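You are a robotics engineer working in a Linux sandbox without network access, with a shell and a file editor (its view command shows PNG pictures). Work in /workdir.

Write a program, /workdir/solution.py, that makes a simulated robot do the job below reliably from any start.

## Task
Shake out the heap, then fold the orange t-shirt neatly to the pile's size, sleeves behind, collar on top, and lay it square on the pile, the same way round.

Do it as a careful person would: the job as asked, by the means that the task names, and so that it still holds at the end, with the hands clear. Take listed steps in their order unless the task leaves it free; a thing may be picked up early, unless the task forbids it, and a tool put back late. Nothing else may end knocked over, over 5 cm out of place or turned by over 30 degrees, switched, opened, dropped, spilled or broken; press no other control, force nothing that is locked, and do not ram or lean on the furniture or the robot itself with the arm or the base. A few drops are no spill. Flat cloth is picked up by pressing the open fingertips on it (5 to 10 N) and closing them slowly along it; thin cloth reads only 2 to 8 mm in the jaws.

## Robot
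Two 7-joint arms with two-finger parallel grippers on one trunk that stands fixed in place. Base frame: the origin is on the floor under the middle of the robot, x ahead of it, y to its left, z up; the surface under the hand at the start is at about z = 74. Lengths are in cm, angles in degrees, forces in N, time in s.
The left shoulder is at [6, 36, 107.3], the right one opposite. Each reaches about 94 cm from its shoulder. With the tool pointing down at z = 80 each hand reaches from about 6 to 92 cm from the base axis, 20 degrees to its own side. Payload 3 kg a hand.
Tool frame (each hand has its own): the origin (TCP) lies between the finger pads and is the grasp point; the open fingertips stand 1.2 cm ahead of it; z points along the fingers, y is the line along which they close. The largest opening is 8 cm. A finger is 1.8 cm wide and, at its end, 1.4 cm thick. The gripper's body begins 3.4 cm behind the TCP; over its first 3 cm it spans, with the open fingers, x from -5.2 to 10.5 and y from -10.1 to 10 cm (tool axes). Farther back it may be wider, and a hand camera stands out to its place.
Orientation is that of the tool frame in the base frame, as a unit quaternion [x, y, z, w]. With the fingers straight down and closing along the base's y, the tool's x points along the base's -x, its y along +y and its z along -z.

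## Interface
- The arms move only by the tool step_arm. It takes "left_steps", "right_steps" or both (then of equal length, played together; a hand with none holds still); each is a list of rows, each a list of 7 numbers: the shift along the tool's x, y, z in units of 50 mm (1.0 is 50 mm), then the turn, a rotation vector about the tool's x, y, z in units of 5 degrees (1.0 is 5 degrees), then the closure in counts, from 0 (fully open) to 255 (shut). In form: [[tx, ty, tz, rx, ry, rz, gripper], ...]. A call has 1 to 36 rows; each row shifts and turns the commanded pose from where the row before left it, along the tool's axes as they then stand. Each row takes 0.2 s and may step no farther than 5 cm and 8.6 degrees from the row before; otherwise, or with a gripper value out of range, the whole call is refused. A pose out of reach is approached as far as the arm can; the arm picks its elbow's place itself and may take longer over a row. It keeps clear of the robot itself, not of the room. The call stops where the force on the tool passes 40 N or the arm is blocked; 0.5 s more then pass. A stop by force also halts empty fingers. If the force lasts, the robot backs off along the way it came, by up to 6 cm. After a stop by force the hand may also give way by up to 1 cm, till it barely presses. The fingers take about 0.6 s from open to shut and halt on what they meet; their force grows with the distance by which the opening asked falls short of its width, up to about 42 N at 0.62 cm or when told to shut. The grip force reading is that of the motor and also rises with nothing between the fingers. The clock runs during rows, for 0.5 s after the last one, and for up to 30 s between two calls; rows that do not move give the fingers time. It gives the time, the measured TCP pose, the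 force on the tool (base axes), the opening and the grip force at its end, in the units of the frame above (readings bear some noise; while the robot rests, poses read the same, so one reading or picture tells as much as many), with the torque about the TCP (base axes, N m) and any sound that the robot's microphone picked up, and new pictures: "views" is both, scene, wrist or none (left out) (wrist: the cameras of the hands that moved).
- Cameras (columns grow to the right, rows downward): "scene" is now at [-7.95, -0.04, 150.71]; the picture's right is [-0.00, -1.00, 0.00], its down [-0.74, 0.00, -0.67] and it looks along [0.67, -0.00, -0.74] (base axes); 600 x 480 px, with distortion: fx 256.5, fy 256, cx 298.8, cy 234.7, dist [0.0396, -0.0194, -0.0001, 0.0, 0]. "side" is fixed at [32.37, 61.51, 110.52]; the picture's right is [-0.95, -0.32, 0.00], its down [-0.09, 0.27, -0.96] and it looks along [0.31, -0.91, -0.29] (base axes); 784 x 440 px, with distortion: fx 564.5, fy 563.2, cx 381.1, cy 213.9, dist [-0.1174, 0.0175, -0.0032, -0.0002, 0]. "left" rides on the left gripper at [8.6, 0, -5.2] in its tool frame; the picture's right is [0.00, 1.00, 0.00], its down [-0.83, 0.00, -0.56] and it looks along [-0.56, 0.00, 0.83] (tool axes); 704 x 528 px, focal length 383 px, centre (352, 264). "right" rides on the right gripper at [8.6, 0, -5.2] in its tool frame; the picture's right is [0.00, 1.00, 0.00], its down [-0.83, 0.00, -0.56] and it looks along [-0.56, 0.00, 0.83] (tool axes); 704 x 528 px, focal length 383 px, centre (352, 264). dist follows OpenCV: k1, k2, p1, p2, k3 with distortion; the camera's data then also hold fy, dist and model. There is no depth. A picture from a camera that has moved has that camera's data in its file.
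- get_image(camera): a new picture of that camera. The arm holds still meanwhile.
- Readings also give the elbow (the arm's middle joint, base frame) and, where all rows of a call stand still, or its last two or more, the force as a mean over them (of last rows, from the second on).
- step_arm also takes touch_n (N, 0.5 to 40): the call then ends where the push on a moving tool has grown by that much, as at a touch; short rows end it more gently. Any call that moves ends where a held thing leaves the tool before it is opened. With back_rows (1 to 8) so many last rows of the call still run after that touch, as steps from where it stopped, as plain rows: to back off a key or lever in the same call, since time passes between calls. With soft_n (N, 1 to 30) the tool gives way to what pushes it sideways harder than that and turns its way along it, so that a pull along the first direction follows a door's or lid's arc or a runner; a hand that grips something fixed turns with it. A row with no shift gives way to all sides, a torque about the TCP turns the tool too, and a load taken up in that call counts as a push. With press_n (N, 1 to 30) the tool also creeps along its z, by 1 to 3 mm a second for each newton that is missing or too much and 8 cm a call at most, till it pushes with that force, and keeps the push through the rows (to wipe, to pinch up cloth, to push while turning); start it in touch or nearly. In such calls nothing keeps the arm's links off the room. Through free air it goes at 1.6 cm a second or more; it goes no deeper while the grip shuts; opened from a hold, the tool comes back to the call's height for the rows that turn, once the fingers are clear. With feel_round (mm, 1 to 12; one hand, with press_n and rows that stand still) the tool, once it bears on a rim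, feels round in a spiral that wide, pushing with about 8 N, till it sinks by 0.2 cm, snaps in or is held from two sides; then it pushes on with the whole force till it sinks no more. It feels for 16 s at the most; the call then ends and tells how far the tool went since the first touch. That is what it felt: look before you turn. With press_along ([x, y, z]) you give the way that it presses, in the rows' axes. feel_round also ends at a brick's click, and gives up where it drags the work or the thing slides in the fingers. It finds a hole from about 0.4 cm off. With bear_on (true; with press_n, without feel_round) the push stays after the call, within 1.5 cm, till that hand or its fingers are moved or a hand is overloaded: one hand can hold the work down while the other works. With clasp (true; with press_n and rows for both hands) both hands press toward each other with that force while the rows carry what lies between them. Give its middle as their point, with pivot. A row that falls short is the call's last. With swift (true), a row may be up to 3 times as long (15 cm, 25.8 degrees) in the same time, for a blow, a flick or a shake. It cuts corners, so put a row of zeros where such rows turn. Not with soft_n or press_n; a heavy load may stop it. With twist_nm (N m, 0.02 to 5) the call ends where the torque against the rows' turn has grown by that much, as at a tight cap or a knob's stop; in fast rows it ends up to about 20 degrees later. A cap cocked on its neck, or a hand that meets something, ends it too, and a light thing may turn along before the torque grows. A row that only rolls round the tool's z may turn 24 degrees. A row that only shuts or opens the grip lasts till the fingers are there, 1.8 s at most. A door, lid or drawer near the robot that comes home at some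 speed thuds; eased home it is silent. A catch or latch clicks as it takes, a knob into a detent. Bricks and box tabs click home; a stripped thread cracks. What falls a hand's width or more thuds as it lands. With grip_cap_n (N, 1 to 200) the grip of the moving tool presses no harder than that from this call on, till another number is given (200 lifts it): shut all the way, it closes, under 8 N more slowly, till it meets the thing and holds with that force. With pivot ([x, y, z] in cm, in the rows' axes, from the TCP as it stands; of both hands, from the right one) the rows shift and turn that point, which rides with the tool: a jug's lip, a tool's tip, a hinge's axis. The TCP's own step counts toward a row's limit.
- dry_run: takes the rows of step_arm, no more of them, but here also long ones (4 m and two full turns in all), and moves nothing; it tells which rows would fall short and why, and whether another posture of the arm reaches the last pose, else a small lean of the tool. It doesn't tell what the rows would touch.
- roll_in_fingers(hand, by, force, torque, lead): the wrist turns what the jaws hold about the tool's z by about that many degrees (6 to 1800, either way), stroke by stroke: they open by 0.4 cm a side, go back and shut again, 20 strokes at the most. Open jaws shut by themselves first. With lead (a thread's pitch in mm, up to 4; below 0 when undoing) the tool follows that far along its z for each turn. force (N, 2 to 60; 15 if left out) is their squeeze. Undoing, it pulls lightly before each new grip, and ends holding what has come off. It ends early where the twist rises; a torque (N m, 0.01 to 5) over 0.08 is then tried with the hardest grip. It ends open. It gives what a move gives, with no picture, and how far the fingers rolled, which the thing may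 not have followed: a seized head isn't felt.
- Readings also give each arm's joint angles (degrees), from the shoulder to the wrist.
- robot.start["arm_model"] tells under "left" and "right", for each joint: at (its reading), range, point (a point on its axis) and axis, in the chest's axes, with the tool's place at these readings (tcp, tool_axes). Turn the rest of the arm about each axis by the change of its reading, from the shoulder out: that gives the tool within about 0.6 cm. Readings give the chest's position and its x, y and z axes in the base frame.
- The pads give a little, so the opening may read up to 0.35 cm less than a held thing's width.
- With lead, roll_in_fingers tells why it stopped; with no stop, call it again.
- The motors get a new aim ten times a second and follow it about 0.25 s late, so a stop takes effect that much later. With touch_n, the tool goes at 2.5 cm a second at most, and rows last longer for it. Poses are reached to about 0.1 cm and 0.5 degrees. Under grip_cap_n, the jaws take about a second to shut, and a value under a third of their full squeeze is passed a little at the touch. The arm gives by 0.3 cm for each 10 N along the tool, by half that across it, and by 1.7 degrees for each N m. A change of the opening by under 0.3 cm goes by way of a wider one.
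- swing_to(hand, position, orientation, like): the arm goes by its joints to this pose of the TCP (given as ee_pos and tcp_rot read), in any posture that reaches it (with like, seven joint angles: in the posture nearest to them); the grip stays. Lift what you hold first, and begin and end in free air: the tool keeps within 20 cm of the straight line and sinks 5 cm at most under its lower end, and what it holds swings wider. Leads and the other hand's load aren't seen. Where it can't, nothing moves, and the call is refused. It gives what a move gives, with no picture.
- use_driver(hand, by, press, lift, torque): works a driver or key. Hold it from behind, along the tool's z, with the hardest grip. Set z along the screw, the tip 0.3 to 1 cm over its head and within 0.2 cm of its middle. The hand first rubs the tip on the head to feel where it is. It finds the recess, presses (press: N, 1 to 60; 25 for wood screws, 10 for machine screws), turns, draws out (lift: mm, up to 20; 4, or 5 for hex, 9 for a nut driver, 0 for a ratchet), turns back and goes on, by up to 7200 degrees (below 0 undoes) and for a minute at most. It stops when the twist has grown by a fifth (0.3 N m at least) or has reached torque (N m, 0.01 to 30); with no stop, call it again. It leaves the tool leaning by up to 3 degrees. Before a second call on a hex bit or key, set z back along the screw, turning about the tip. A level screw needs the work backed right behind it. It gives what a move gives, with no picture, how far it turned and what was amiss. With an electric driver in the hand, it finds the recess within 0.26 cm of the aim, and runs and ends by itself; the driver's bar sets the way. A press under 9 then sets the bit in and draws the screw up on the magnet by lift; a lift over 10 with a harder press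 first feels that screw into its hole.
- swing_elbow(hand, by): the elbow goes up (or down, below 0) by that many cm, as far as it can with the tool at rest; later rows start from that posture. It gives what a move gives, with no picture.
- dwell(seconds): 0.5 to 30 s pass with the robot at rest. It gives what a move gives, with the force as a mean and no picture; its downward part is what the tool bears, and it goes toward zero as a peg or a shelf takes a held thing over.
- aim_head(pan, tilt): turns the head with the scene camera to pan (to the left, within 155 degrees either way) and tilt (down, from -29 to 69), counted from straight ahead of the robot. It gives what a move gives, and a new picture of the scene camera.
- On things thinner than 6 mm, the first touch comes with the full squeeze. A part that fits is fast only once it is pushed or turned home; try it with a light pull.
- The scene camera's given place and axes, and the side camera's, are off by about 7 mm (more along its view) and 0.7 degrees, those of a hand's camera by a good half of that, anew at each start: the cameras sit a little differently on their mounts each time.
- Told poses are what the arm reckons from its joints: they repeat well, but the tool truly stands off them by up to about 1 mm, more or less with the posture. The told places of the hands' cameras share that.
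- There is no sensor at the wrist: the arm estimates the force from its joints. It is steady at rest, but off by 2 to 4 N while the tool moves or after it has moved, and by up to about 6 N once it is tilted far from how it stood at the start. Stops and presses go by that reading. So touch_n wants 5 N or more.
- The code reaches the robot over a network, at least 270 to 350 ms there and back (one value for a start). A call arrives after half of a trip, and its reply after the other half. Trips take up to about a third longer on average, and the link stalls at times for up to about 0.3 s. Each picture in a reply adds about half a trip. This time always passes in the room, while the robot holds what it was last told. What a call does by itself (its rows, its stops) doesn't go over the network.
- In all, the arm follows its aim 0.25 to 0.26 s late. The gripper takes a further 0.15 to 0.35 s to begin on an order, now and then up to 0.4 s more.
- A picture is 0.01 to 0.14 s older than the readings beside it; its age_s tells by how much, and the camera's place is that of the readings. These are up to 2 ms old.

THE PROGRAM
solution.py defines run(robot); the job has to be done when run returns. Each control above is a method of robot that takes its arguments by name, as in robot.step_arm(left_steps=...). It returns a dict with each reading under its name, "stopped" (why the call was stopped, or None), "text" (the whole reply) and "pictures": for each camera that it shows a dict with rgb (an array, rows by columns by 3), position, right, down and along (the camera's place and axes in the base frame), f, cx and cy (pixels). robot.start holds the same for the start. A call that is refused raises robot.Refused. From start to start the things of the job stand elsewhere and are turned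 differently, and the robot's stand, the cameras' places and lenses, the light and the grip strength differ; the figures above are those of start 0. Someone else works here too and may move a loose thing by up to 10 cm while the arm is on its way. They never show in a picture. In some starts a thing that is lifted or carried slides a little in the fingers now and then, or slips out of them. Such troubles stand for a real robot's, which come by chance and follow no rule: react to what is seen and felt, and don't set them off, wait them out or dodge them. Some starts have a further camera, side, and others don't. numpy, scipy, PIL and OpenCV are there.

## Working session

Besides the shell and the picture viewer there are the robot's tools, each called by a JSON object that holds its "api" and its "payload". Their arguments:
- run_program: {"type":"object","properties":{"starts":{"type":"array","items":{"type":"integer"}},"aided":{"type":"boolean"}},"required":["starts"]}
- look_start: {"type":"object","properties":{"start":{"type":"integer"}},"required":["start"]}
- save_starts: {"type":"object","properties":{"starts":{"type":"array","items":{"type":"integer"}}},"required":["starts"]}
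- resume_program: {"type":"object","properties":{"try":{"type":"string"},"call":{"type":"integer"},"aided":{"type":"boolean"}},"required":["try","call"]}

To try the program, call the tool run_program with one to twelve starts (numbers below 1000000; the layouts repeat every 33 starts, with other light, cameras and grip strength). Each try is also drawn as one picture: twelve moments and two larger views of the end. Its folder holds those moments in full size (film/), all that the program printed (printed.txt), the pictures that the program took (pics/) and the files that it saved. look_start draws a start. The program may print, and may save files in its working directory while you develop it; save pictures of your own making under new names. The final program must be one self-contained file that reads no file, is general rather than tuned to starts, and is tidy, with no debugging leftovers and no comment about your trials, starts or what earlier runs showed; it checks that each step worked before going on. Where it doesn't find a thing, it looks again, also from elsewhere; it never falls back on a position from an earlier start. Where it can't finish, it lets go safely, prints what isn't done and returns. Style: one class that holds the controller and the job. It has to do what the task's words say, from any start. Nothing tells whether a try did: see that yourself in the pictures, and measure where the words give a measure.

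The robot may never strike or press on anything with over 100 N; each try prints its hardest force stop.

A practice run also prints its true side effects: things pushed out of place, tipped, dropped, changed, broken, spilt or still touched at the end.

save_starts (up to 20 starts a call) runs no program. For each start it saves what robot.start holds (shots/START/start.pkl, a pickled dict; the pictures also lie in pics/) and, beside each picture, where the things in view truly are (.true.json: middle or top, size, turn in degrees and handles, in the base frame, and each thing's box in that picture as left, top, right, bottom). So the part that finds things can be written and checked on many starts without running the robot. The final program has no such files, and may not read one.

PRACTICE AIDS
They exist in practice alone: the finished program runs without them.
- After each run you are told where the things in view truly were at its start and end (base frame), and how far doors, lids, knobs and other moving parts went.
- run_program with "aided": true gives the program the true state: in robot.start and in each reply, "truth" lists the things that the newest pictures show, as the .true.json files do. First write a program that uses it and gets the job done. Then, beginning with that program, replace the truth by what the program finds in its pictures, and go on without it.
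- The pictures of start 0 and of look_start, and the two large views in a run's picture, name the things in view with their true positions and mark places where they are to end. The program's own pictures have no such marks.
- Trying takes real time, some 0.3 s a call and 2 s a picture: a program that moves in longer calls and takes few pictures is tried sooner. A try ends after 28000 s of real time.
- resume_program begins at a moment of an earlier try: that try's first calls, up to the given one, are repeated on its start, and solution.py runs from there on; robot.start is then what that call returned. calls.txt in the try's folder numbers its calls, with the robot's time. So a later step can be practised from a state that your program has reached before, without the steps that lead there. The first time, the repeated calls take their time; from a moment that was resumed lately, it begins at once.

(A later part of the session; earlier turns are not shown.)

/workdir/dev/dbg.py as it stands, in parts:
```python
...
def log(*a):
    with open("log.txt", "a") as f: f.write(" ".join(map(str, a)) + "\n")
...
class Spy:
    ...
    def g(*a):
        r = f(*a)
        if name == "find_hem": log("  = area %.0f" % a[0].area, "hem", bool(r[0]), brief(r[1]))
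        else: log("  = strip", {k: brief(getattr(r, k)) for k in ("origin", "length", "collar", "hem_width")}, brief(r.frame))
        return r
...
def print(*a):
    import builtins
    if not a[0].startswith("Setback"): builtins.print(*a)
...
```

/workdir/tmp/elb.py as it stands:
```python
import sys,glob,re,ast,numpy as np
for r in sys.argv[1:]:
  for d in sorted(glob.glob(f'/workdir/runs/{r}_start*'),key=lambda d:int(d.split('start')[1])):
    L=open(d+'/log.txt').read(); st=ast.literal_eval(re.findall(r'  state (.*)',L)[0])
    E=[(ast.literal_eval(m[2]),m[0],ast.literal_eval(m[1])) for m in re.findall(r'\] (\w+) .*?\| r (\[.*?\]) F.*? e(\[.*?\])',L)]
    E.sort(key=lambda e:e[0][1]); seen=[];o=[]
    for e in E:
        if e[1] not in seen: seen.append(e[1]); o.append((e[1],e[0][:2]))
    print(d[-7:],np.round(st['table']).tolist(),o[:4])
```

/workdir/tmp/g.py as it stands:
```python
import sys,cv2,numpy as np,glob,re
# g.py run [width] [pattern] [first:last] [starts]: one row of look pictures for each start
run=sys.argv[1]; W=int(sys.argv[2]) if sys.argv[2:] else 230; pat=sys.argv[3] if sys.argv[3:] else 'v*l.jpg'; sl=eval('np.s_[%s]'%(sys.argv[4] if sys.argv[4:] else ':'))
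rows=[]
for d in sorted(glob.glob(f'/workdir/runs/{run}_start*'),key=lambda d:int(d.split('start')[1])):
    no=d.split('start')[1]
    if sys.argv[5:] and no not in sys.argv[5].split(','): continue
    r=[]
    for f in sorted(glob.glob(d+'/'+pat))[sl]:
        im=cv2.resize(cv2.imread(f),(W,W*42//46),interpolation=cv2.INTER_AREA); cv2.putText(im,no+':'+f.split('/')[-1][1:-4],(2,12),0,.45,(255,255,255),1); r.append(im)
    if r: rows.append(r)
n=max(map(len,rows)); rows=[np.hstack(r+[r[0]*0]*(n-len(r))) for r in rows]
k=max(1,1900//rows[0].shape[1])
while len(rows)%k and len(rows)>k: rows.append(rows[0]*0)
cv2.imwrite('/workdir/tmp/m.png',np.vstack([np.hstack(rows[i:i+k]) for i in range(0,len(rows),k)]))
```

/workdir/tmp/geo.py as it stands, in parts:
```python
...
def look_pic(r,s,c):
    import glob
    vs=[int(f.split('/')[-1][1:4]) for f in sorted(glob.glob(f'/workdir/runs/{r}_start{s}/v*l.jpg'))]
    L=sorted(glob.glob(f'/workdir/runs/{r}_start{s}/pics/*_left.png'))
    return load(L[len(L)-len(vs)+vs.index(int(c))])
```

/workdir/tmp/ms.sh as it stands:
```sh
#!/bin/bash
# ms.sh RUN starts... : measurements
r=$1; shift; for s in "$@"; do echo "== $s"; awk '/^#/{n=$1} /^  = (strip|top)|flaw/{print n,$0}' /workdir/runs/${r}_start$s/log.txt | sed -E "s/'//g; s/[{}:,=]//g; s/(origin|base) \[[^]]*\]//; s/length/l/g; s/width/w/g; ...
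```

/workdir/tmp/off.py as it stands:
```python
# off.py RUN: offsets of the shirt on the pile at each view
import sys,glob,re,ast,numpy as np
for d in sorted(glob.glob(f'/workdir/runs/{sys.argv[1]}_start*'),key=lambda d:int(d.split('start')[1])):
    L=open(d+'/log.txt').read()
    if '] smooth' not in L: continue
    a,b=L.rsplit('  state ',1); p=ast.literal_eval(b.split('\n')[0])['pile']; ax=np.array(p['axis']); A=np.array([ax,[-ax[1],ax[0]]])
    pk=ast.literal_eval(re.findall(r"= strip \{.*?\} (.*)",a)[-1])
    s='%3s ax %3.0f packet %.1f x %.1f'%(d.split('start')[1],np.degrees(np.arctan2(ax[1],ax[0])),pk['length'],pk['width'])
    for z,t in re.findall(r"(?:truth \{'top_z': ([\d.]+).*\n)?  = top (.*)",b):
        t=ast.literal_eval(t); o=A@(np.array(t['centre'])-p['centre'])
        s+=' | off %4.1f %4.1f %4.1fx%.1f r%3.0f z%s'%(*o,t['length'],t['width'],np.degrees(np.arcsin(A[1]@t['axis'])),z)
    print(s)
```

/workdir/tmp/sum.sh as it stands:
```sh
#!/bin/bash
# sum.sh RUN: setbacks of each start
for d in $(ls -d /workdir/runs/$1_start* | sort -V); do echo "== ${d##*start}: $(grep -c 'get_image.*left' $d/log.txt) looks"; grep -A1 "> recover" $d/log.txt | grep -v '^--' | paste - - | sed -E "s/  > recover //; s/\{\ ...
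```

```bash
cd /workdir; tmp/sum.sh 031; grep -h NOTE runs/031_*/log.txt | sed -E 's/[0-9.-]+/N/g' | sort | uniq -c | sort -rn | head -20; python3 tmp/elb.py 031 | cut -c1-110; python3 tmp/off.py 031; python3 tmp/g.py 031 125 'v*.jpg' 2:17
```

```text
== 39: 24 looks
[a hand did not get to its place]  [fold_to, fold_in_half, let_go, move] | [right hand out of reach, approached as far as the arm can: row 13 (row 13: the arm would meet the other arm; short by 1.2 cm and 1.0 degrees)]
[the shirt does not lie square on the pile]  [run, square_up] | []
TimeoutError: sim limit
== 42: 11 looks
== 43: 11 looks
== 45: 26 looks
[a fold came out uneven]  [run, fold, fold_to] | []
[ (left hand): the force on the tool passed its limit at 40 N ]  [spread, shake_out, pinch, close, move] | []
[a fold came out uneven]  [run, fold, fold_to] | []
[a hand did not get to its place]  [spread, shake_by_hem, shake_out, pinch, touch, move] | [left hand out of reach, approached as far as the arm can: row 12 (row 12: the arm would meet the other arm; short by 1.3 cm and 3.0 degree
[a hand did not get to its place]  [spread, shake_by_hem, shake_out, pinch, touch, move] | [left hand out of reach, approached as far as the arm can: row 12 (row 12: the arm would meet the other arm; short by 1.3 cm and 3.0 degree
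[a hand did not get to its place]  [spread, shake_by_hem, shake_out, pinch, touch, move] | [left hand out of reach, approached as far as the arm can: row 12 (row 12: the arm would meet the other arm; short by 1.3 cm and 3.0 degree
TimeoutError: sim limit
== 47: 21 looks
[a fold came out uneven]  [run, fold, fold_to] | []
[a hand did not get to its place]  [fold_to, fold_second_side, let_go, move] | [left hand out of reach, approached as far as the arm can: row 7 (row 7: joint 6 at its end (1 is at the shoulder); short by 0.6 cm and 0.0 degrees)]
[the shirt does not lie square on the pile]  [run, square_up] | []
TimeoutError: sim limit
== 49: 23 looks
[a fold came out uneven]  [run, fold, fold_to] | []
[a fold came out uneven]  [run, fold, fold_to] | []
[a fold came out uneven]  [run, fold, fold_to] | []
TimeoutError: sim limit
== 51: 15 looks
[test]  [] | []
== 53: 15 looks
[a hand did not get to its place]  [fold_to, fold_in_half, let_go, move] | [right hand out of reach, approached as far as the arm can: row 15 (row 15: the arm would meet the other arm; short by 2.6 cm and 3.0 degrees)]
[test]  [] | []
== 55: 11 looks
== 56: 15 looks
[test]  [] | []
== 58: 11 looks
== 60: 14 looks
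      4     NOTE right hand out of reach, approached as far as the arm can: row N (row N: the arm would meet the other arm; short by N cm and N degrees)
      4     NOTE left hand out of reach, approached as far as the arm can: row N (row N: the arm would meet the other arm; short by N cm and N degrees)
      1     NOTE left hand out of reach, approached as far as the arm can: row N (row N: joint N at its end (N is at the shoulder); short by N cm and N degrees)
start39 [[35.0, -54.0], [114.0, 74.0]] [('survey', [31, -37]), ('picture_from', [31, -37]), ('swing', [7, -36]
start42 [[23.0, -53.0], [102.0, 73.0]] [('swing', [0, -39]), ('lay_on_pile', [6, -37]), ('let_go', [22, -36]),
start43 [[29.0, -60.0], [107.0, 67.0]] [('swing', [5, -36]), ('picture_from', [6, -36]), ('survey', [28, -35])
start45 [[29.0, -55.0], [110.0, 73.0]] [('survey', [29, -36]), ('picture_from', [29, -36]), ('swing', [7, -36]
start47 [[29.0, -59.0], [110.0, 70.0]] [('swing', [7, -36]), ('let_go', [5, -36]), ('picture_from', [7, -36]),
start49 [[25.0, -64.0], [105.0, 64.0]] [('swing', [1, -37]), ('let_go', [4, -36]), ('survey', [25, -34]), ('pi
start51 [[25.0, -70.0], [106.0, 58.0]] [('lay_on_pile', [4, -39]), ('swing', [-4, -38]), ('let_go', [5, -38]),
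start53 [[24.0, -58.0], [102.0, 69.0]] [('swing', [-4, -38]), ('lay_on_pile', [21, -38]), ('let_go', [5, -38])
start55 [[24.0, -58.0], [102.0, 68.0]] [('swing', [-1, -38]), ('lay_on_pile', [5, -38]), ('picture_from', [6, 
start56 [[25.0, -63.0], [103.0, 63.0]] [('lay_on_pile', [3, -39]), ('swing', [-4, -38]), ('let_go', [5, -38]),
start58 [[31.0, -63.0], [111.0, 64.0]] [('swing', [1, -37]), ('lay_on_pile', [7, -37]), ('picture_from', [27, 
start60 [[25.0, -61.0], [106.0, 68.0]] [('swing', [-1, -39]), ('picture_from', [6, -36]), ('lay_on_pile', [8, 
```

View /workdir/tmp/m.png

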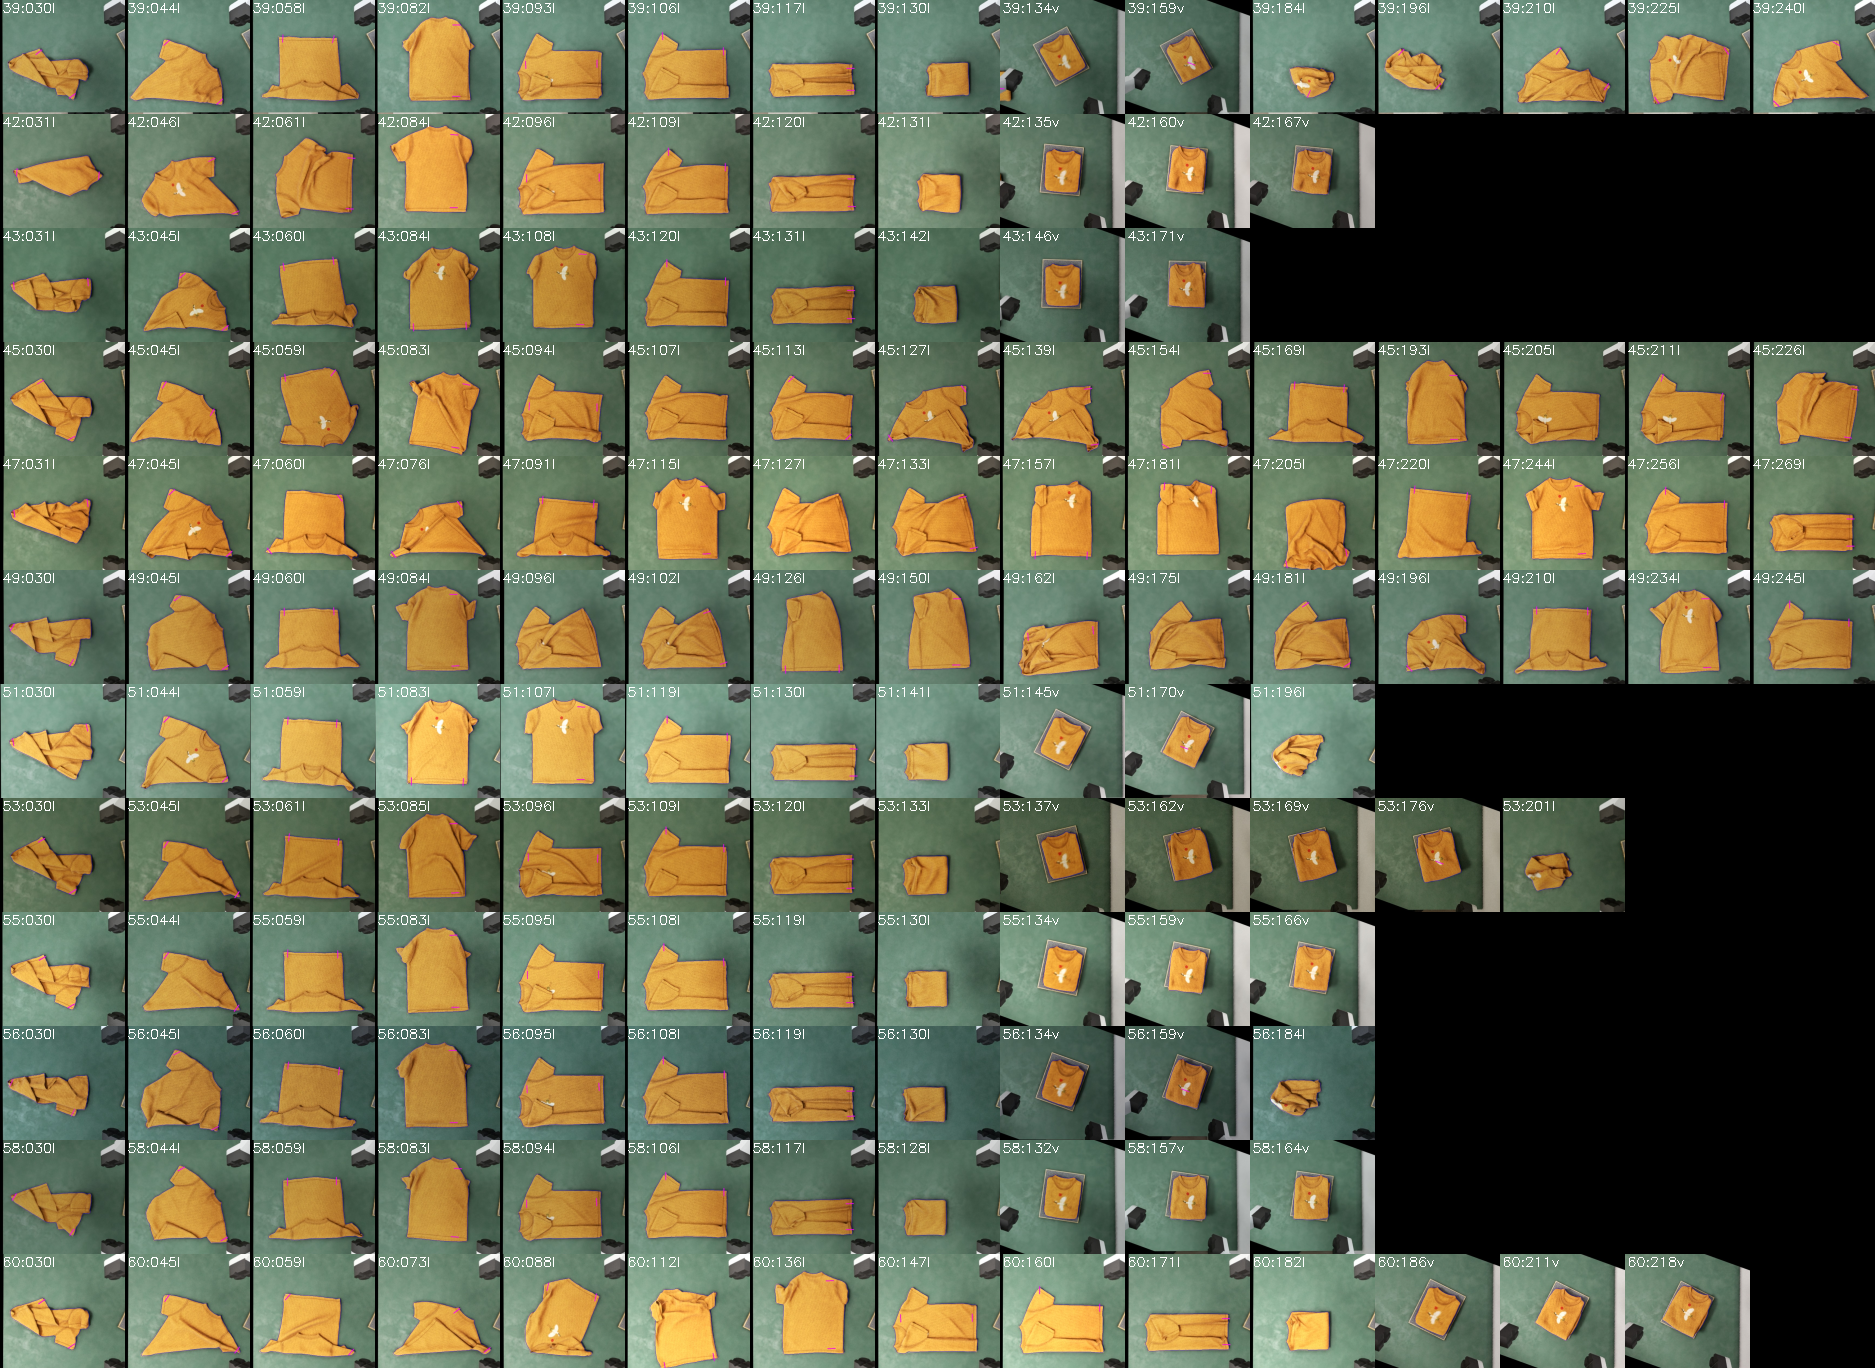

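```bash
cd /workdir; sed -i "s/'\] smooth' not in L/'] rub_pile' not in L/; s/L=open(d+'\/log.txt').read()/L=open(d+'\/log.txt').read().split('FETCH')[0]/" tmp/off.py; python3 tmp/off.py 031; tmp/ms.sh 031 45 47 49 | cut -c1-150; cat > tmp/fin.py <<'P'
import sys,cv2,glob,numpy as np
# fin.py RUN [starts]: strip, packet, first and last view on the pile
rows=[]
for s in sys.argv[2:] or sorted([d.split('start')[1] for d in glob.glob(f'/workdir/runs/{sys.argv[1]}_start*')],key=int):
    d=f'/workdir/runs/{sys.argv[1]}_start{s}'; V=sorted(glob.glob(d+'/v*v.jpg')); L=[f for f in sorted(glob.glob(d+'/v*l.jpg')) if f<V[-1]]
    if not L: continue
    V=[f for f in V if f>L[-1]]
    if len(V)<2: continue
    r=[]
    for f,w in((L[-2],340),(L[-1],200)):
        im=cv2.imread(f); m=(im[...,2]>1.7*im[...,0].astype(float))&(im[...,2]>im[...,1]); c=np.median(np.argwhere(m),0); r.append(cv2.getRectSubPix(im,(w,210),(c[1],c[0])))
    r+=[cv2.imread(f)[105:315,130:330] for f in (V[1],V[-1])]
    r=np.hstack(r); cv2.putText(r,s,(2,14),0,.5,(255,255,255),1); rows.append(r)
if len(rows)%2: rows.append(rows[0]*0)
cv2.imwrite('/workdir/tmp/m.png',np.vstack([np.hstack(rows[i:i+2]) for i in range(0,len(rows),2)]))
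P
python3 tmp/fin.py 031
```

```text
 39 ax  29 packet 22.9 x 18.0 | off -0.6  0.2 21.9x17.2 r -2 z82.5
 42 ax  -4 packet 23.4 x 20.5 | off  0.8 -0.1 24.0x19.4 r -2 z83.9 | off -0.5 -0.2 23.2x19.4 r -3 z83.7
 43 ax  -1 packet 23.5 x 20.0 | off  0.2  0.2 23.8x19.6 r -1 z82.7
 47 ax  -8 packet 23.1 x 20.1 | off  1.9  0.5 25.3x20.1 r  2 z83.8 | off  1.1  0.1 23.7x20.1 r  3 z83.6
 51 ax -26 packet 23.3 x 20.1 | off -0.1 -0.1 23.9x19.5 r  0 z82.7
 53 ax  14 packet 24.2 x 20.8 | off  0.4 -1.0 25.9x21.2 r -2 z82.8 | off  0.1 -0.4 25.9x21.1 r -2 z82.8 | off -0.1  0.1 25.8x21.0 r -2 z82.9
 55 ax -11 packet 22.4 x 19.4 | off -0.6 -0.2 23.2x19.5 r  3 z82.9 | off  0.4 -0.2 23.2x19.6 r  3 z83.1
 56 ax -19 packet 22.6 x 18.7 | off -0.4  0.2 23.1x18.9 r -1 z82.6
 58 ax  -7 packet 22.7 x 19.2 | off  0.0 -0.4 24.0x19.1 r  5 z82.8 | off -0.1  0.3 23.7x19.1 r  6 z82.7
 60 ax -26 packet 22.8 x 20.6 | off -1.1  0.1 24.0x20.4 r -3 z82.8 | off  0.5 -0.3 24.2x20.4 r -4 z83.0
== 45
#12 top [64.13 -22.36] axis [0.97 0.24] l 22.75 w 18.94 fill 0.93 notch 0.95
#59 area 1319 axes [[-0.95 -0.31] [-0.31 0.95]] l 42.64 collar 0.0 hem_w 31.69 flaw 4.33 face_up 1.0
#83 area 1181 axes [[0.99 -0.17] [-0.17 -0.99]] l 40.87 collar 0.0 hem_w 29.96 flaw 1.35 face_up 0.0
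#94 strip l 42.13 collar 7.77 hem_w 24.34 [53.36 22.28] axis [0.12 0.99] l 42.89 w 35.16 fill 0.73 notch 0.71
#107 strip l 43.45 collar 8.41 hem_w 23.86 [53.93 22.8] axis [0.09 1.0] l 43.57 w 34.35 fill 0.73 notch 0.78
#113 area 1088 axes [[-0.2 -0.98] [-0.98 0.2]] l 42.85 collar 0.0 hem_w 31.16 flaw 3.7 face_up 0.0
#193 area 1222 axes [[1.0 0.01] [0.01 -1.0]] l 44.29 collar 0.0 hem_w 30.83 flaw 1.55 face_up 0.0
#205 strip l 44.61 collar 11.83 hem_w 24.25 [53.15 24.73] axis [0.11 0.99] l 44.02 w 36.68 fill 0.72 notch 0.59
#226 area 1299 axes [[0.29 0.96] [0.96 -0.29]] l 42.09 collar 0.0 hem_w 31.24 flaw 3.14 face_up 0.0
#233 area 1299 axes [[0.29 0.96] [0.96 -0.29]] l 42.07 collar 0.0 hem_w 31.26 flaw 3.17 face_up 0.0
#240 area 1299 axes [[0.29 0.96] [0.96 -0.29]] l 42.07 collar 0.0 hem_w 31.31 flaw 3.21 face_up 0.0
#247 area 1299 axes [[0.29 0.96] [0.96 -0.29]] l 42.07 collar 0.0 hem_w 31.3 flaw 3.21 face_up 0.0
#285 area 1251 axes [[1.0 -0.06] [-0.06 -1.0]] l 43.79 collar 0.0 hem_w 30.16 flaw 1.89 face_up 0.0
#296 strip l 43.3 collar 7.98 hem_w 23.71 [53.63 23.03] axis [0.08 1.0] l 43.89 w 34.92 fill 0.71 notch 0.72
#309 strip l 43.54 collar 8.59 hem_w 24.11 [53.61 22.83] axis [0.05 1.0] l 43.33 w 33.38 fill 0.73 notch 1.15
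#320 strip l 43.39 collar 8.88 hem_w 19.3 [49.21 22.81] axis [0.0 1.0] l 43.72 w 19.92 fill 0.91 notch 1.1
== 47
#12 top [62.6 -23.5] axis [0.99 -0.13] l 22.9 w 19.69 fill 0.92 notch 1.05
#115 area 1324 axes [[1.0 0.03] [0.03 -1.0]] l 42.84 collar 0.0 hem_w 31.99 flaw 1.1 face_up 1.0
#127 strip l 43.14 collar 9.69 hem_w 28.28 [55.82 23.89] axis [-0.09 1.0] l 42.74 w 36.44 fill 0.76 notch -0.29
#133 area 1179 axes [[-0.19 0.98] [0.98 0.19]] l 42.44 collar 0.0 hem_w 29.33 flaw 1.32 face_up 0.0
#157 area 1170 axes [[1.0 0.0] [0.0 -1.0]] l 39.82 collar 0.0 hem_w 32.29 flaw 4.41 face_up 1.0
#181 area 1172 axes [[-1.0 0.04] [0.04 1.0]] l 37.89 collar 0.0 hem_w 31.42 flaw 5.15 face_up 1.0
#244 area 1370 axes [[1.0 0.05] [0.05 -1.0]] l 43.41 collar 0.0 hem_w 32.63 flaw 1.61 face_up 1.0
#256 strip l 43.49 collar 9.39 hem_w 26.72 [54.91 21.85] axis [0.05 1.0] l 43.72 w 34.41 fill 0.78 notch 0.68
#269 strip l 43.81 collar 9.91 hem_w 19.21 [49.63 21.97] axis [-0.01 1.0] l 43.81 w 19.96 fill 0.94 notch 1.29
#280 strip l 23.06 collar 10.7 hem_w 20.0 [49.52 19.29] axis [-0.0 1.0] l 23.08 w 20.11 fill 0.93 notch 1.17
#284 top [62.57 -23.48] axis [0.99 -0.14] l 22.78 w 19.77 fill 0.91 notch 0.9
#309 top [64.54 -23.22] axis [1.0 -0.1] l 25.28 w 20.12 fill 0.87 notch 1.3
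#316 top [63.65 -23.55] axis [1.0 -0.09] l 23.66 w 20.05 fill 0.89 notch 1.39
== 49
#12 top [59.47 -31.81] axis [0.98 0.22] l 22.5 w 18.68 fill 0.93 notch 0.98
#84 area 1421 axes [[1.0 0.02] [0.02 -1.0]] l 45.09 collar 0.0 hem_w 32.13 flaw 0.81 face_up 0.0
#96 strip l 43.82 collar 8.24 hem_w 23.26 [53.81 16.61] axis [-0.14 0.99] l 43.16 w 35.93 fill 0.73 notch -0.11
#126 area 1154 axes [[1.0 -0.02] [-0.02 -1.0]] l 42.7 collar 0.0 hem_w 31.83 flaw 3.4 face_up 0.0
#150 area 1177 axes [[1.0 -0.01] [-0.01 -1.0]] l 42.91 collar 0.0 hem_w 32.22 flaw 2.39 face_up 0.0
#162 strip l 43.13 collar 11.3 hem_w 25.58 [48.8 15.24] axis [-0.06 1.0] l 42.81 w 27.01 fill 0.88 notch 1.75
#175 strip l 39.93 collar 15.7 hem_w 24.79 [55.34 14.18] axis [-0.08 1.0] l 40.08 w 36.56 fill 0.72 notch 1.38
#234 area 1261 axes [[1.0 0.03] [0.03 -1.0]] l 43.75 collar 0.0 hem_w 30.97 flaw 0.87 face_up 1.0
#245 strip l 44.43 collar 11.09 hem_w 25.11 [54.15 14.17] axis [0.07 1.0] l 44.22 w 35.86 fill 0.74 notch 0.31
#256 strip l 44.24 collar 11.86 hem_w 19.51 [48.65 14.22] axis [-0.01 1.0] l 44.49 w 20.43 fill 0.93 notch 0.98
#316 area 1235 axes [[1.0 0.03] [0.03 -1.0]] l 43.48 collar 0.0 hem_w 30.44 flaw 2.37 face_up 1.0
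```

View /workdir/tmp/m.png

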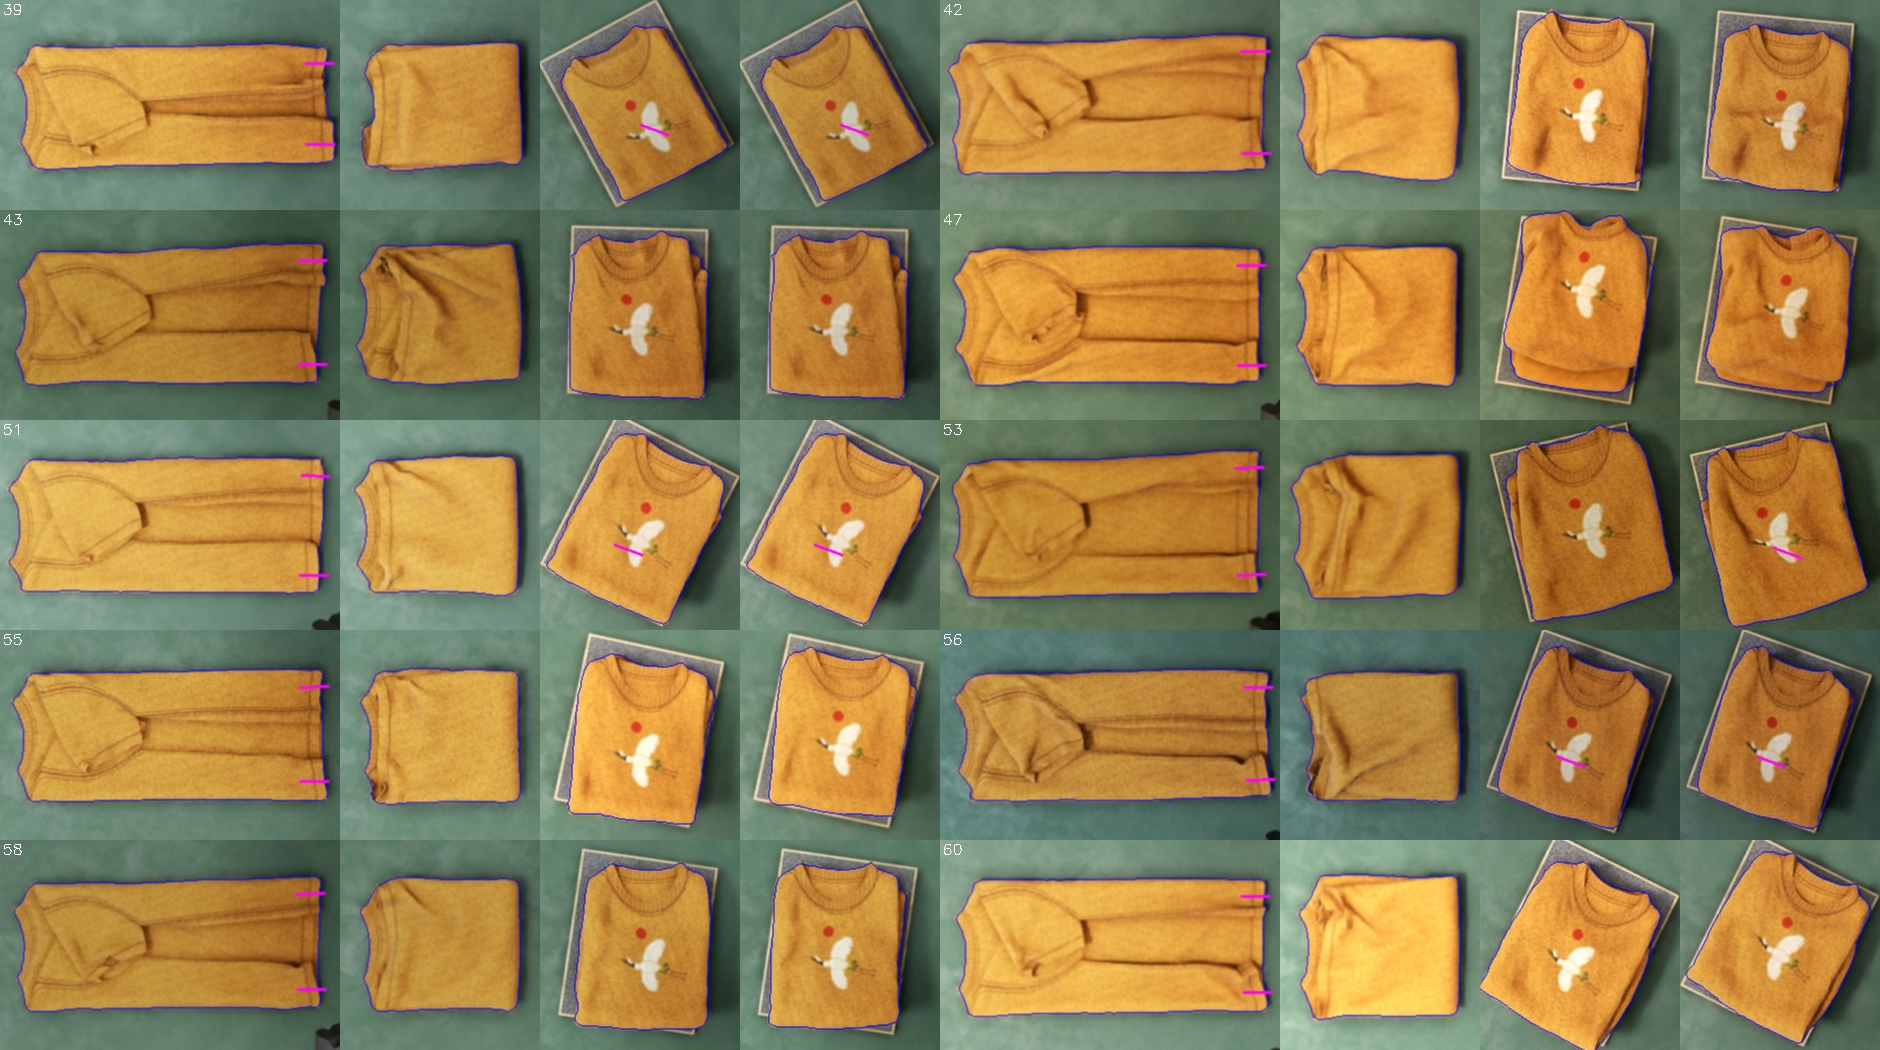

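```bash
cd /workdir; cat > tmp/cor.py <<'P'
# cor.py RUNS: true hem and cuff corners relative to the neck, in the strip, the packet and on the pile
import sys,glob,re,ast,numpy as np
for r in sys.argv[1:]:
  for d in sorted(glob.glob(f'/workdir/runs/{r}_start*'),key=lambda d:int(d.split('start')[1])):
    L=open(d+'/log.txt').read().split('FETCH')[0]
    if '] lay_on_pile' not in L: continue
    a,b=L.split('] lay_on_pile',1)
    S=re.findall(r"truth (.*)\n  = strip \{.*?\} (.*)",a)[-2:]+re.findall(r"truth (.*)\n  = top (.*)",b)[:1]
    s='%3s'%d.split('start')[1]
    for k,(t,f) in enumerate(S):
        t,f=ast.literal_eval(t),ast.literal_eval(f); ax=np.array(f['axis']); A=np.array([ax,[-ax[1],ax[0]]])*[[1],[1 if k<2 else -1]]
        P=(np.array(t['own_corners'])[:,:2]-f['centre'])@A.T; n=A@(np.array(t['neck'][:2])-f['centre']); P[:,0]-=n[0]
        s+=' |'+''.join(' (%.0f,%.0f)'%tuple(p) for p in P[:4 if k else 2])+' n%.1f h%.1f'%(n[1],t['top_z']-(74,74,79.2)[k])
    print(s,'gaps',re.findall(r' g([\d.]+)/',b)[:3])
P
python3 tmp/cor.py 028 031; sed -n '/^#115 /,/^#127 /p' runs/031_start47/log.txt | cut -c1-170;  sed -n '/^#84 /,/^#96 /p' runs/031_start49/log.txt | cut -c1-170; python3 - <<'P'
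import cv2,numpy as np
R='/workdir/runs/031_start'
F=['47/v115l','47/v127l','49/v084l','49/v096l','45/v083l','45/v094l','45/v107l','45/v193l','45/v205l','49/v234l','49/v245l','49/v256l']
I=[cv2.imread(R+f+'.jpg') for f in F]
for i,f in zip(I,F): cv2.putText(i,f,(2,14),0,.5,(255,255,255),1)
cv2.imwrite('/workdir/tmp/m.png',np.vstack([np.hstack(I[i:i+4]) for i in (0,4,8)]))
P
```

```text
  0 | (-41,-3) (-42,4) n-0.3 h2.5 | (-2,-2) (-2,5) (-8,-6) (-7,5) n-0.1 h4.9 | (-3,-4) (-4,5) (-8,-7) (-8,5) n-0.1 h3.3 gaps ['1.1', '1.01', '0.99']
  1 | (-42,-3) (-42,4) n0.4 h2.4 | (-3,-3) (-2,4) (-9,-6) (-8,4) n0.3 h4.4 | (-5,-3) (-3,5) (-9,-6) (-9,5) n0.6 h3.4 gaps ['0.84', '0.82', '0.82']
  2 | (-42,-5) (-41,1) n-0.3 h2.9 | (-1,-3) (-2,3) (-8,-4) (-9,3) n-0.8 h3.6 | (-3,-3) (-4,3) (-9,-3) (-11,4) n0.2 h4.1 gaps ['0.94', '0.91', '0.91']
  3 | (-41,-3) (-42,5) n-0.1 h2.7 | (-2,-3) (-0,6) (-10,-5) (-8,5) n0.4 h4.5 | (-3,-4) (-2,5) (-10,-6) (-9,5) n-0.5 h3.8 gaps ['1.03', '1.01', '1.01']
  5 | (-41,-3) (-41,5) n0.0 h2.8 | (-3,-3) (-2,5) (-8,-5) (-8,4) n-0.0 h4.0 | (-5,-4) (-4,6) (-8,-6) (-9,4) n0.6 h3.9 gaps ['1.08', '1.06', '1.04']
  6 | (-42,-3) (-42,2) n0.4 h2.6 | (-2,-3) (-1,3) (-9,-6) (-9,3) n0.4 h4.3 gaps ['0.91', '0.84', '0.8']
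  7 | (-43,-6) (-41,3) n-0.0 h2.4 | (-4,-5) (-4,4) (-7,-6) (-10,3) n0.1 h5.2 | (-5,-5) (-5,2) (-8,-6) (-12,4) n0.3 h3.5 gaps ['0.87', '0.78', '0.78']
  8 | (-42,-6) (-42,3) n-0.4 h2.7 | (-3,-7) (-3,1) (-8,-6) (-9,4) n-0.2 h4.5 | (-3,-7) (-4,4) (-8,-6) (-10,4) n0.7 h3.9 gaps ['0.86', '0.86', '0.86']
 13 | (-42,-4) (-42,2) n-0.5 h2.9 | (0,-4) (1,2) (-8,-6) (-9,5) n-0.9 h3.9 | (-2,-4) (-1,4) (-8,-7) (-10,6) n-0.3 h3.6 gaps ['1.22', '1.07', '1.07']
 24 | (-42,-5) (-41,1) n-0.8 h2.3 | (1,-6) (-0,1) (-7,-5) (-9,4) n-1.0 h4.1 | (1,-6) (-1,3) (-7,-5) (-10,4) n-0.5 h4.5 gaps ['0.96', '0.93', '0.93']
 39 | (-41,-2) (-43,2) n-0.9 h2.7 | (-0,-1) (1,2) (-9,-7) (-8,5) n-0.4 h4.0 | (-2,-1) (-1,1) (-8,-7) (-9,6) n-0.4 h3.3 gaps ['1.12', '0.96', '0.96']
 42 | (-43,-6) (-41,4) n-1.1 h2.9 | (-1,-7) (-5,2) (-9,-6) (-11,2) n-1.5 h4.5 | (-3,-7) (-6,3) (-9,-6) (-12,3) n-1.5 h4.7 gaps ['0.84', '0.8', '0.8']
 43 | (-42,-6) (-41,2) n-0.1 h2.5 | (-2,-6) (-5,4) (-7,-6) (-9,4) n-0.8 h5.6 | (-2,-7) (-5,6) (-7,-6) (-10,4) n-1.1 h3.5 gaps ['0.9', '0.84', '0.84']
 47 | (-42,-5) (-41,3) n-0.8 h3.4 | (-2,-5) (-1,4) (-9,-4) (-9,3) n-0.8 h4.4 | (-0,-8) (-1,6) (-8,-5) (-8,2) n0.7 h4.6 gaps ['0.4', '0.4', '0.38']
 51 | (-42,-5) (-41,2) n-0.1 h2.4 | (-2,-6) (-3,3) (-8,-6) (-9,4) n-0.3 h4.4 | (-3,-8) (-5,6) (-8,-6) (-10,5) n-0.3 h3.5 gaps ['0.85', '0.84', '0.84']
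 53 | (-43,-6) (-42,5) n-1.8 h3.3 | (-5,-7) (-4,5) (-8,-4) (-11,4) n-1.4 h4.7 | (-6,-8) (-7,4) (-8,-4) (-12,4) n-0.8 h3.6 gaps ['0.86', '0.83', '0.83']
 55 | (-42,-4) (-42,3) n-0.9 h2.7 | (-1,-3) (-1,5) (-9,-6) (-9,4) n-0.6 h4.5 | (-3,-6) (-1,4) (-9,-7) (-9,4) n-1.2 h3.7 gaps ['1.09', '1.04', '1.04']
 56 | (-42,-2) (-41,3) n-1.2 h3.0 | (-0,-3) (-1,4) (-9,-6) (-8,5) n-0.8 h4.4 | (-2,-4) (-1,4) (-9,-6) (-9,5) n-1.2 h3.4 gaps ['1.07', '1.04', '1.04']
 58 | (-43,-5) (-41,3) n-0.9 h2.8 | (-2,-6) (-3,4) (-8,-6) (-10,5) n-0.3 h4.7 | (-4,-7) (-3,3) (-9,-6) (-11,5) n-0.3 h3.6 gaps ['0.99', '0.98', '0.98']
 60 | (-42,-6) (-41,2) n0.5 h2.4 | (-1,-4) (-1,3) (-8,-6) (-9,3) n0.0 h4.0 | (-3,-6) (-5,5) (-9,-7) (-10,3) n-0.3 h3.6 gaps ['1.03', '1.0', '1.0']
#115 get_image {'camera': 'left'}
      truth {'top_z': 77.3, 'own_corners': [[35.7, 37.1, 74.2], [36.5, 6.6, 74.7], [69.6, 3.9, 74.8], [69.5, 38.9, 74.2]], 'lies_open': 0.87, 'neck': [77.1, 22.8, 74.2]}
  = area 1324 hem True {'origin': [35.72, 21.26], 'axes': [[1.0, 0.03], [0.03, -1.0]], 'length': 42.84, 'collar': 0.0, 'hem_width': 31.99, 'flaw': 1.1, 'face_up': 1.0}
  > pinch [{'left': {'at': [74.11, 12.78], 'yaw': -178.11, 'lean': [8.0, 0.26]}, 'right': {'at': [38.44, 11.6], 'yaw': 1.89, 'lean': [-8.0, -0.26]}}] {}
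#116 [1303s t=344.0] touch | l [74.2, 12.9, 78.5] F[0, 1, -1] g4.01/0 e[34, 26, 122] | r [38.5, 11.6, 78.6] F[2, 0, 3] g3.99/0 e[24, -19, 129] 
#117 [1314s t=346.9] touch | l [74.2, 12.9, 75.6] F[0, 1, 2] g4.01/1 e[34, 26, 120] | r [38.6, 11.7, 75.6] F[2, 0, 4] g3.99/0 e[25, -18, 127] STOP row 10 (right hand): th
#118 [1361s t=354.8] close | l [74.2, 12.9, 75.6] F[0, 3, 8] g0.36/36 e[34, 26, 120] | r [38.6, 11.6, 75.6] F[4, 0, 6] g0.25/10 e[25, -18, 127] 
#119 [1370s t=356.4] close | l [74.2, 12.9, 75.6] F[1, 2, 5] g0.36/36 e[34, 26, 120] | r [38.6, 11.6, 75.6] F[2, 2, 2] g0.25/10 e[25, -18, 127] 
#120 [1383s t=358.4] close | r [38.6, 11.6, 75.6] F[2, 1, 4] g0.21/36 e[25, -18, 127] 
#121 [1414s t=363.1] lift | l [58.2, 39.2, 115.4] F[2, 0, -2] g0.34/36 e[10, 37, 140] | r [57.8, 3.7, 115.4] F[3, 1, 3] g0.21/36 e[21, -27, 135] 
#122 [1443s t=368.1] lay_down | l [40.0, 39.3, 76.6] F[1, 1, 0] g0.34/36 e[24, 40, 134] | r [40.0, 3.7, 76.6] F[2, 2, 4] g0.21/36 e[21, -19, 131] 
#123 [1479s t=377.7] let_go | l [50.9, 49.4, 92.1] F[2, 0, 0] g2.05/0 e[14, 38, 139] | r [50.9, -6.2, 92.1] F[3, 0, 2] g1.99/0 e[18, -29, 137] 
#124 [1481s t=379.6] swing | r [50.0, -28.5, 102.0] F[2, 2, 4] g1.99/0 e[6, -36, 140] 
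#125 [1483s t=382.3] picture_from | l [50.9, 49.5, 92.0] F[0, 0, -1] g8.0/0 e[14, 38, 139] 
#126 [1485s t=385.0] swing | l [57.0, 12.3, 118.1] F[2, 2, -2] g8.0/0 e[17, 27, 137] 
#127 get_image {'camera': 'left'}
#84 get_image {'camera': 'left'}
      truth {'top_z': 76.8, 'own_corners': [[37.7, -2.7, 75.4], [37.7, 28.8, 75.3], [70.1, 32.6, 74.2], [74.2, -6.2, 74.6]], 'lies_open': 0.93, 'neck': [80.8, 13.4, 74.2]
  = area 1421 hem True {'origin': [36.84, 13.08], 'axes': [[1.0, 0.02], [0.02, -1.0]], 'length': 45.09, 'collar': 0.0, 'hem_width': 32.13, 'flaw': 0.81, 'face_up': 0.0}
  > pinch [{'left': {'at': [77.13, 4.79], 'yaw': -178.65, 'lean': [8.0, 0.19]}, 'right': {'at': [39.45, 3.9], 'yaw': 1.35, 'lean': [-8.0, -0.19]}}] {}
#85 [834s t=241.4] touch | l [77.1, 4.6, 78.5] F[-1, -1, 1] g4.0/0 e[35, 24, 116] | r [39.5, 3.8, 78.5] F[-2, 1, -2] g4.0/0 e[24, -23, 131] 
#86 [846s t=244.3] touch | l [77.1, 4.6, 75.7] F[-1, 0, 3] g4.0/0 e[35, 23, 114] | r [39.5, 3.9, 75.7] F[0, 0, 0] g4.0/0 e[26, -22, 129] STOP row 10 (right hand): the for
#87 [893s t=251.9] close | l [77.3, 4.6, 75.6] F[-2, -2, 6] g0.42/18 e[35, 23, 114] | r [39.5, 4.0, 75.6] F[1, 2, 7] g0.28/6 e[26, -22, 129] 
#88 [902s t=253.5] close | l [77.3, 4.6, 75.6] F[-1, 0, 5] g0.42/18 e[35, 23, 114] | r [39.5, 3.9, 75.6] F[0, 2, 3] g0.28/6 e[26, -22, 129] 
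#89 [916s t=256.2] close | r [39.5, 4.0, 75.7] F[0, 0, -1] g0.22/27 e[26, -22, 129] 
#90 [949s t=261.4] lift | l [58.2, 32.0, 113.5] F[-1, -1, 1] g0.42/18 e[11, 36, 140] | r [58.0, -5.6, 113.3] F[-1, 0, -2] g0.22/26 e[17, -31, 138] 
#91 [980s t=266.7] lay_down | l [40.0, 32.0, 76.7] F[0, 0, 1] g0.42/18 e[23, 32, 135] | r [39.9, -5.8, 76.7] F[-1, 1, -3] g0.22/27 e[21, -22, 133] 
#92 [997s t=272.0] let_go | l [51.0, 42.1, 91.8] F[-2, -2, 1] g2.02/0 e[14, 37, 139] | r [50.9, -15.8, 92.1] F[0, 4, -1] g2.02/0 e[15, -32, 138] 
#93 [999s t=274.1] swing | r [50.0, -36.8, 102.0] F[1, 2, -3] g2.02/0 e[6, -36, 140] 
#94 [1000s t=275.9] picture_from | l [51.0, 42.1, 91.9] F[-2, -2, -1] g7.95/0 e[13, 37, 139] 
#95 [1001s t=279.0] swing | l [57.0, 4.0, 118.0] F[-1, -2, 3] g7.95/0 e[20, 21, 133] 
#96 get_image {'camera': 'left'}
```

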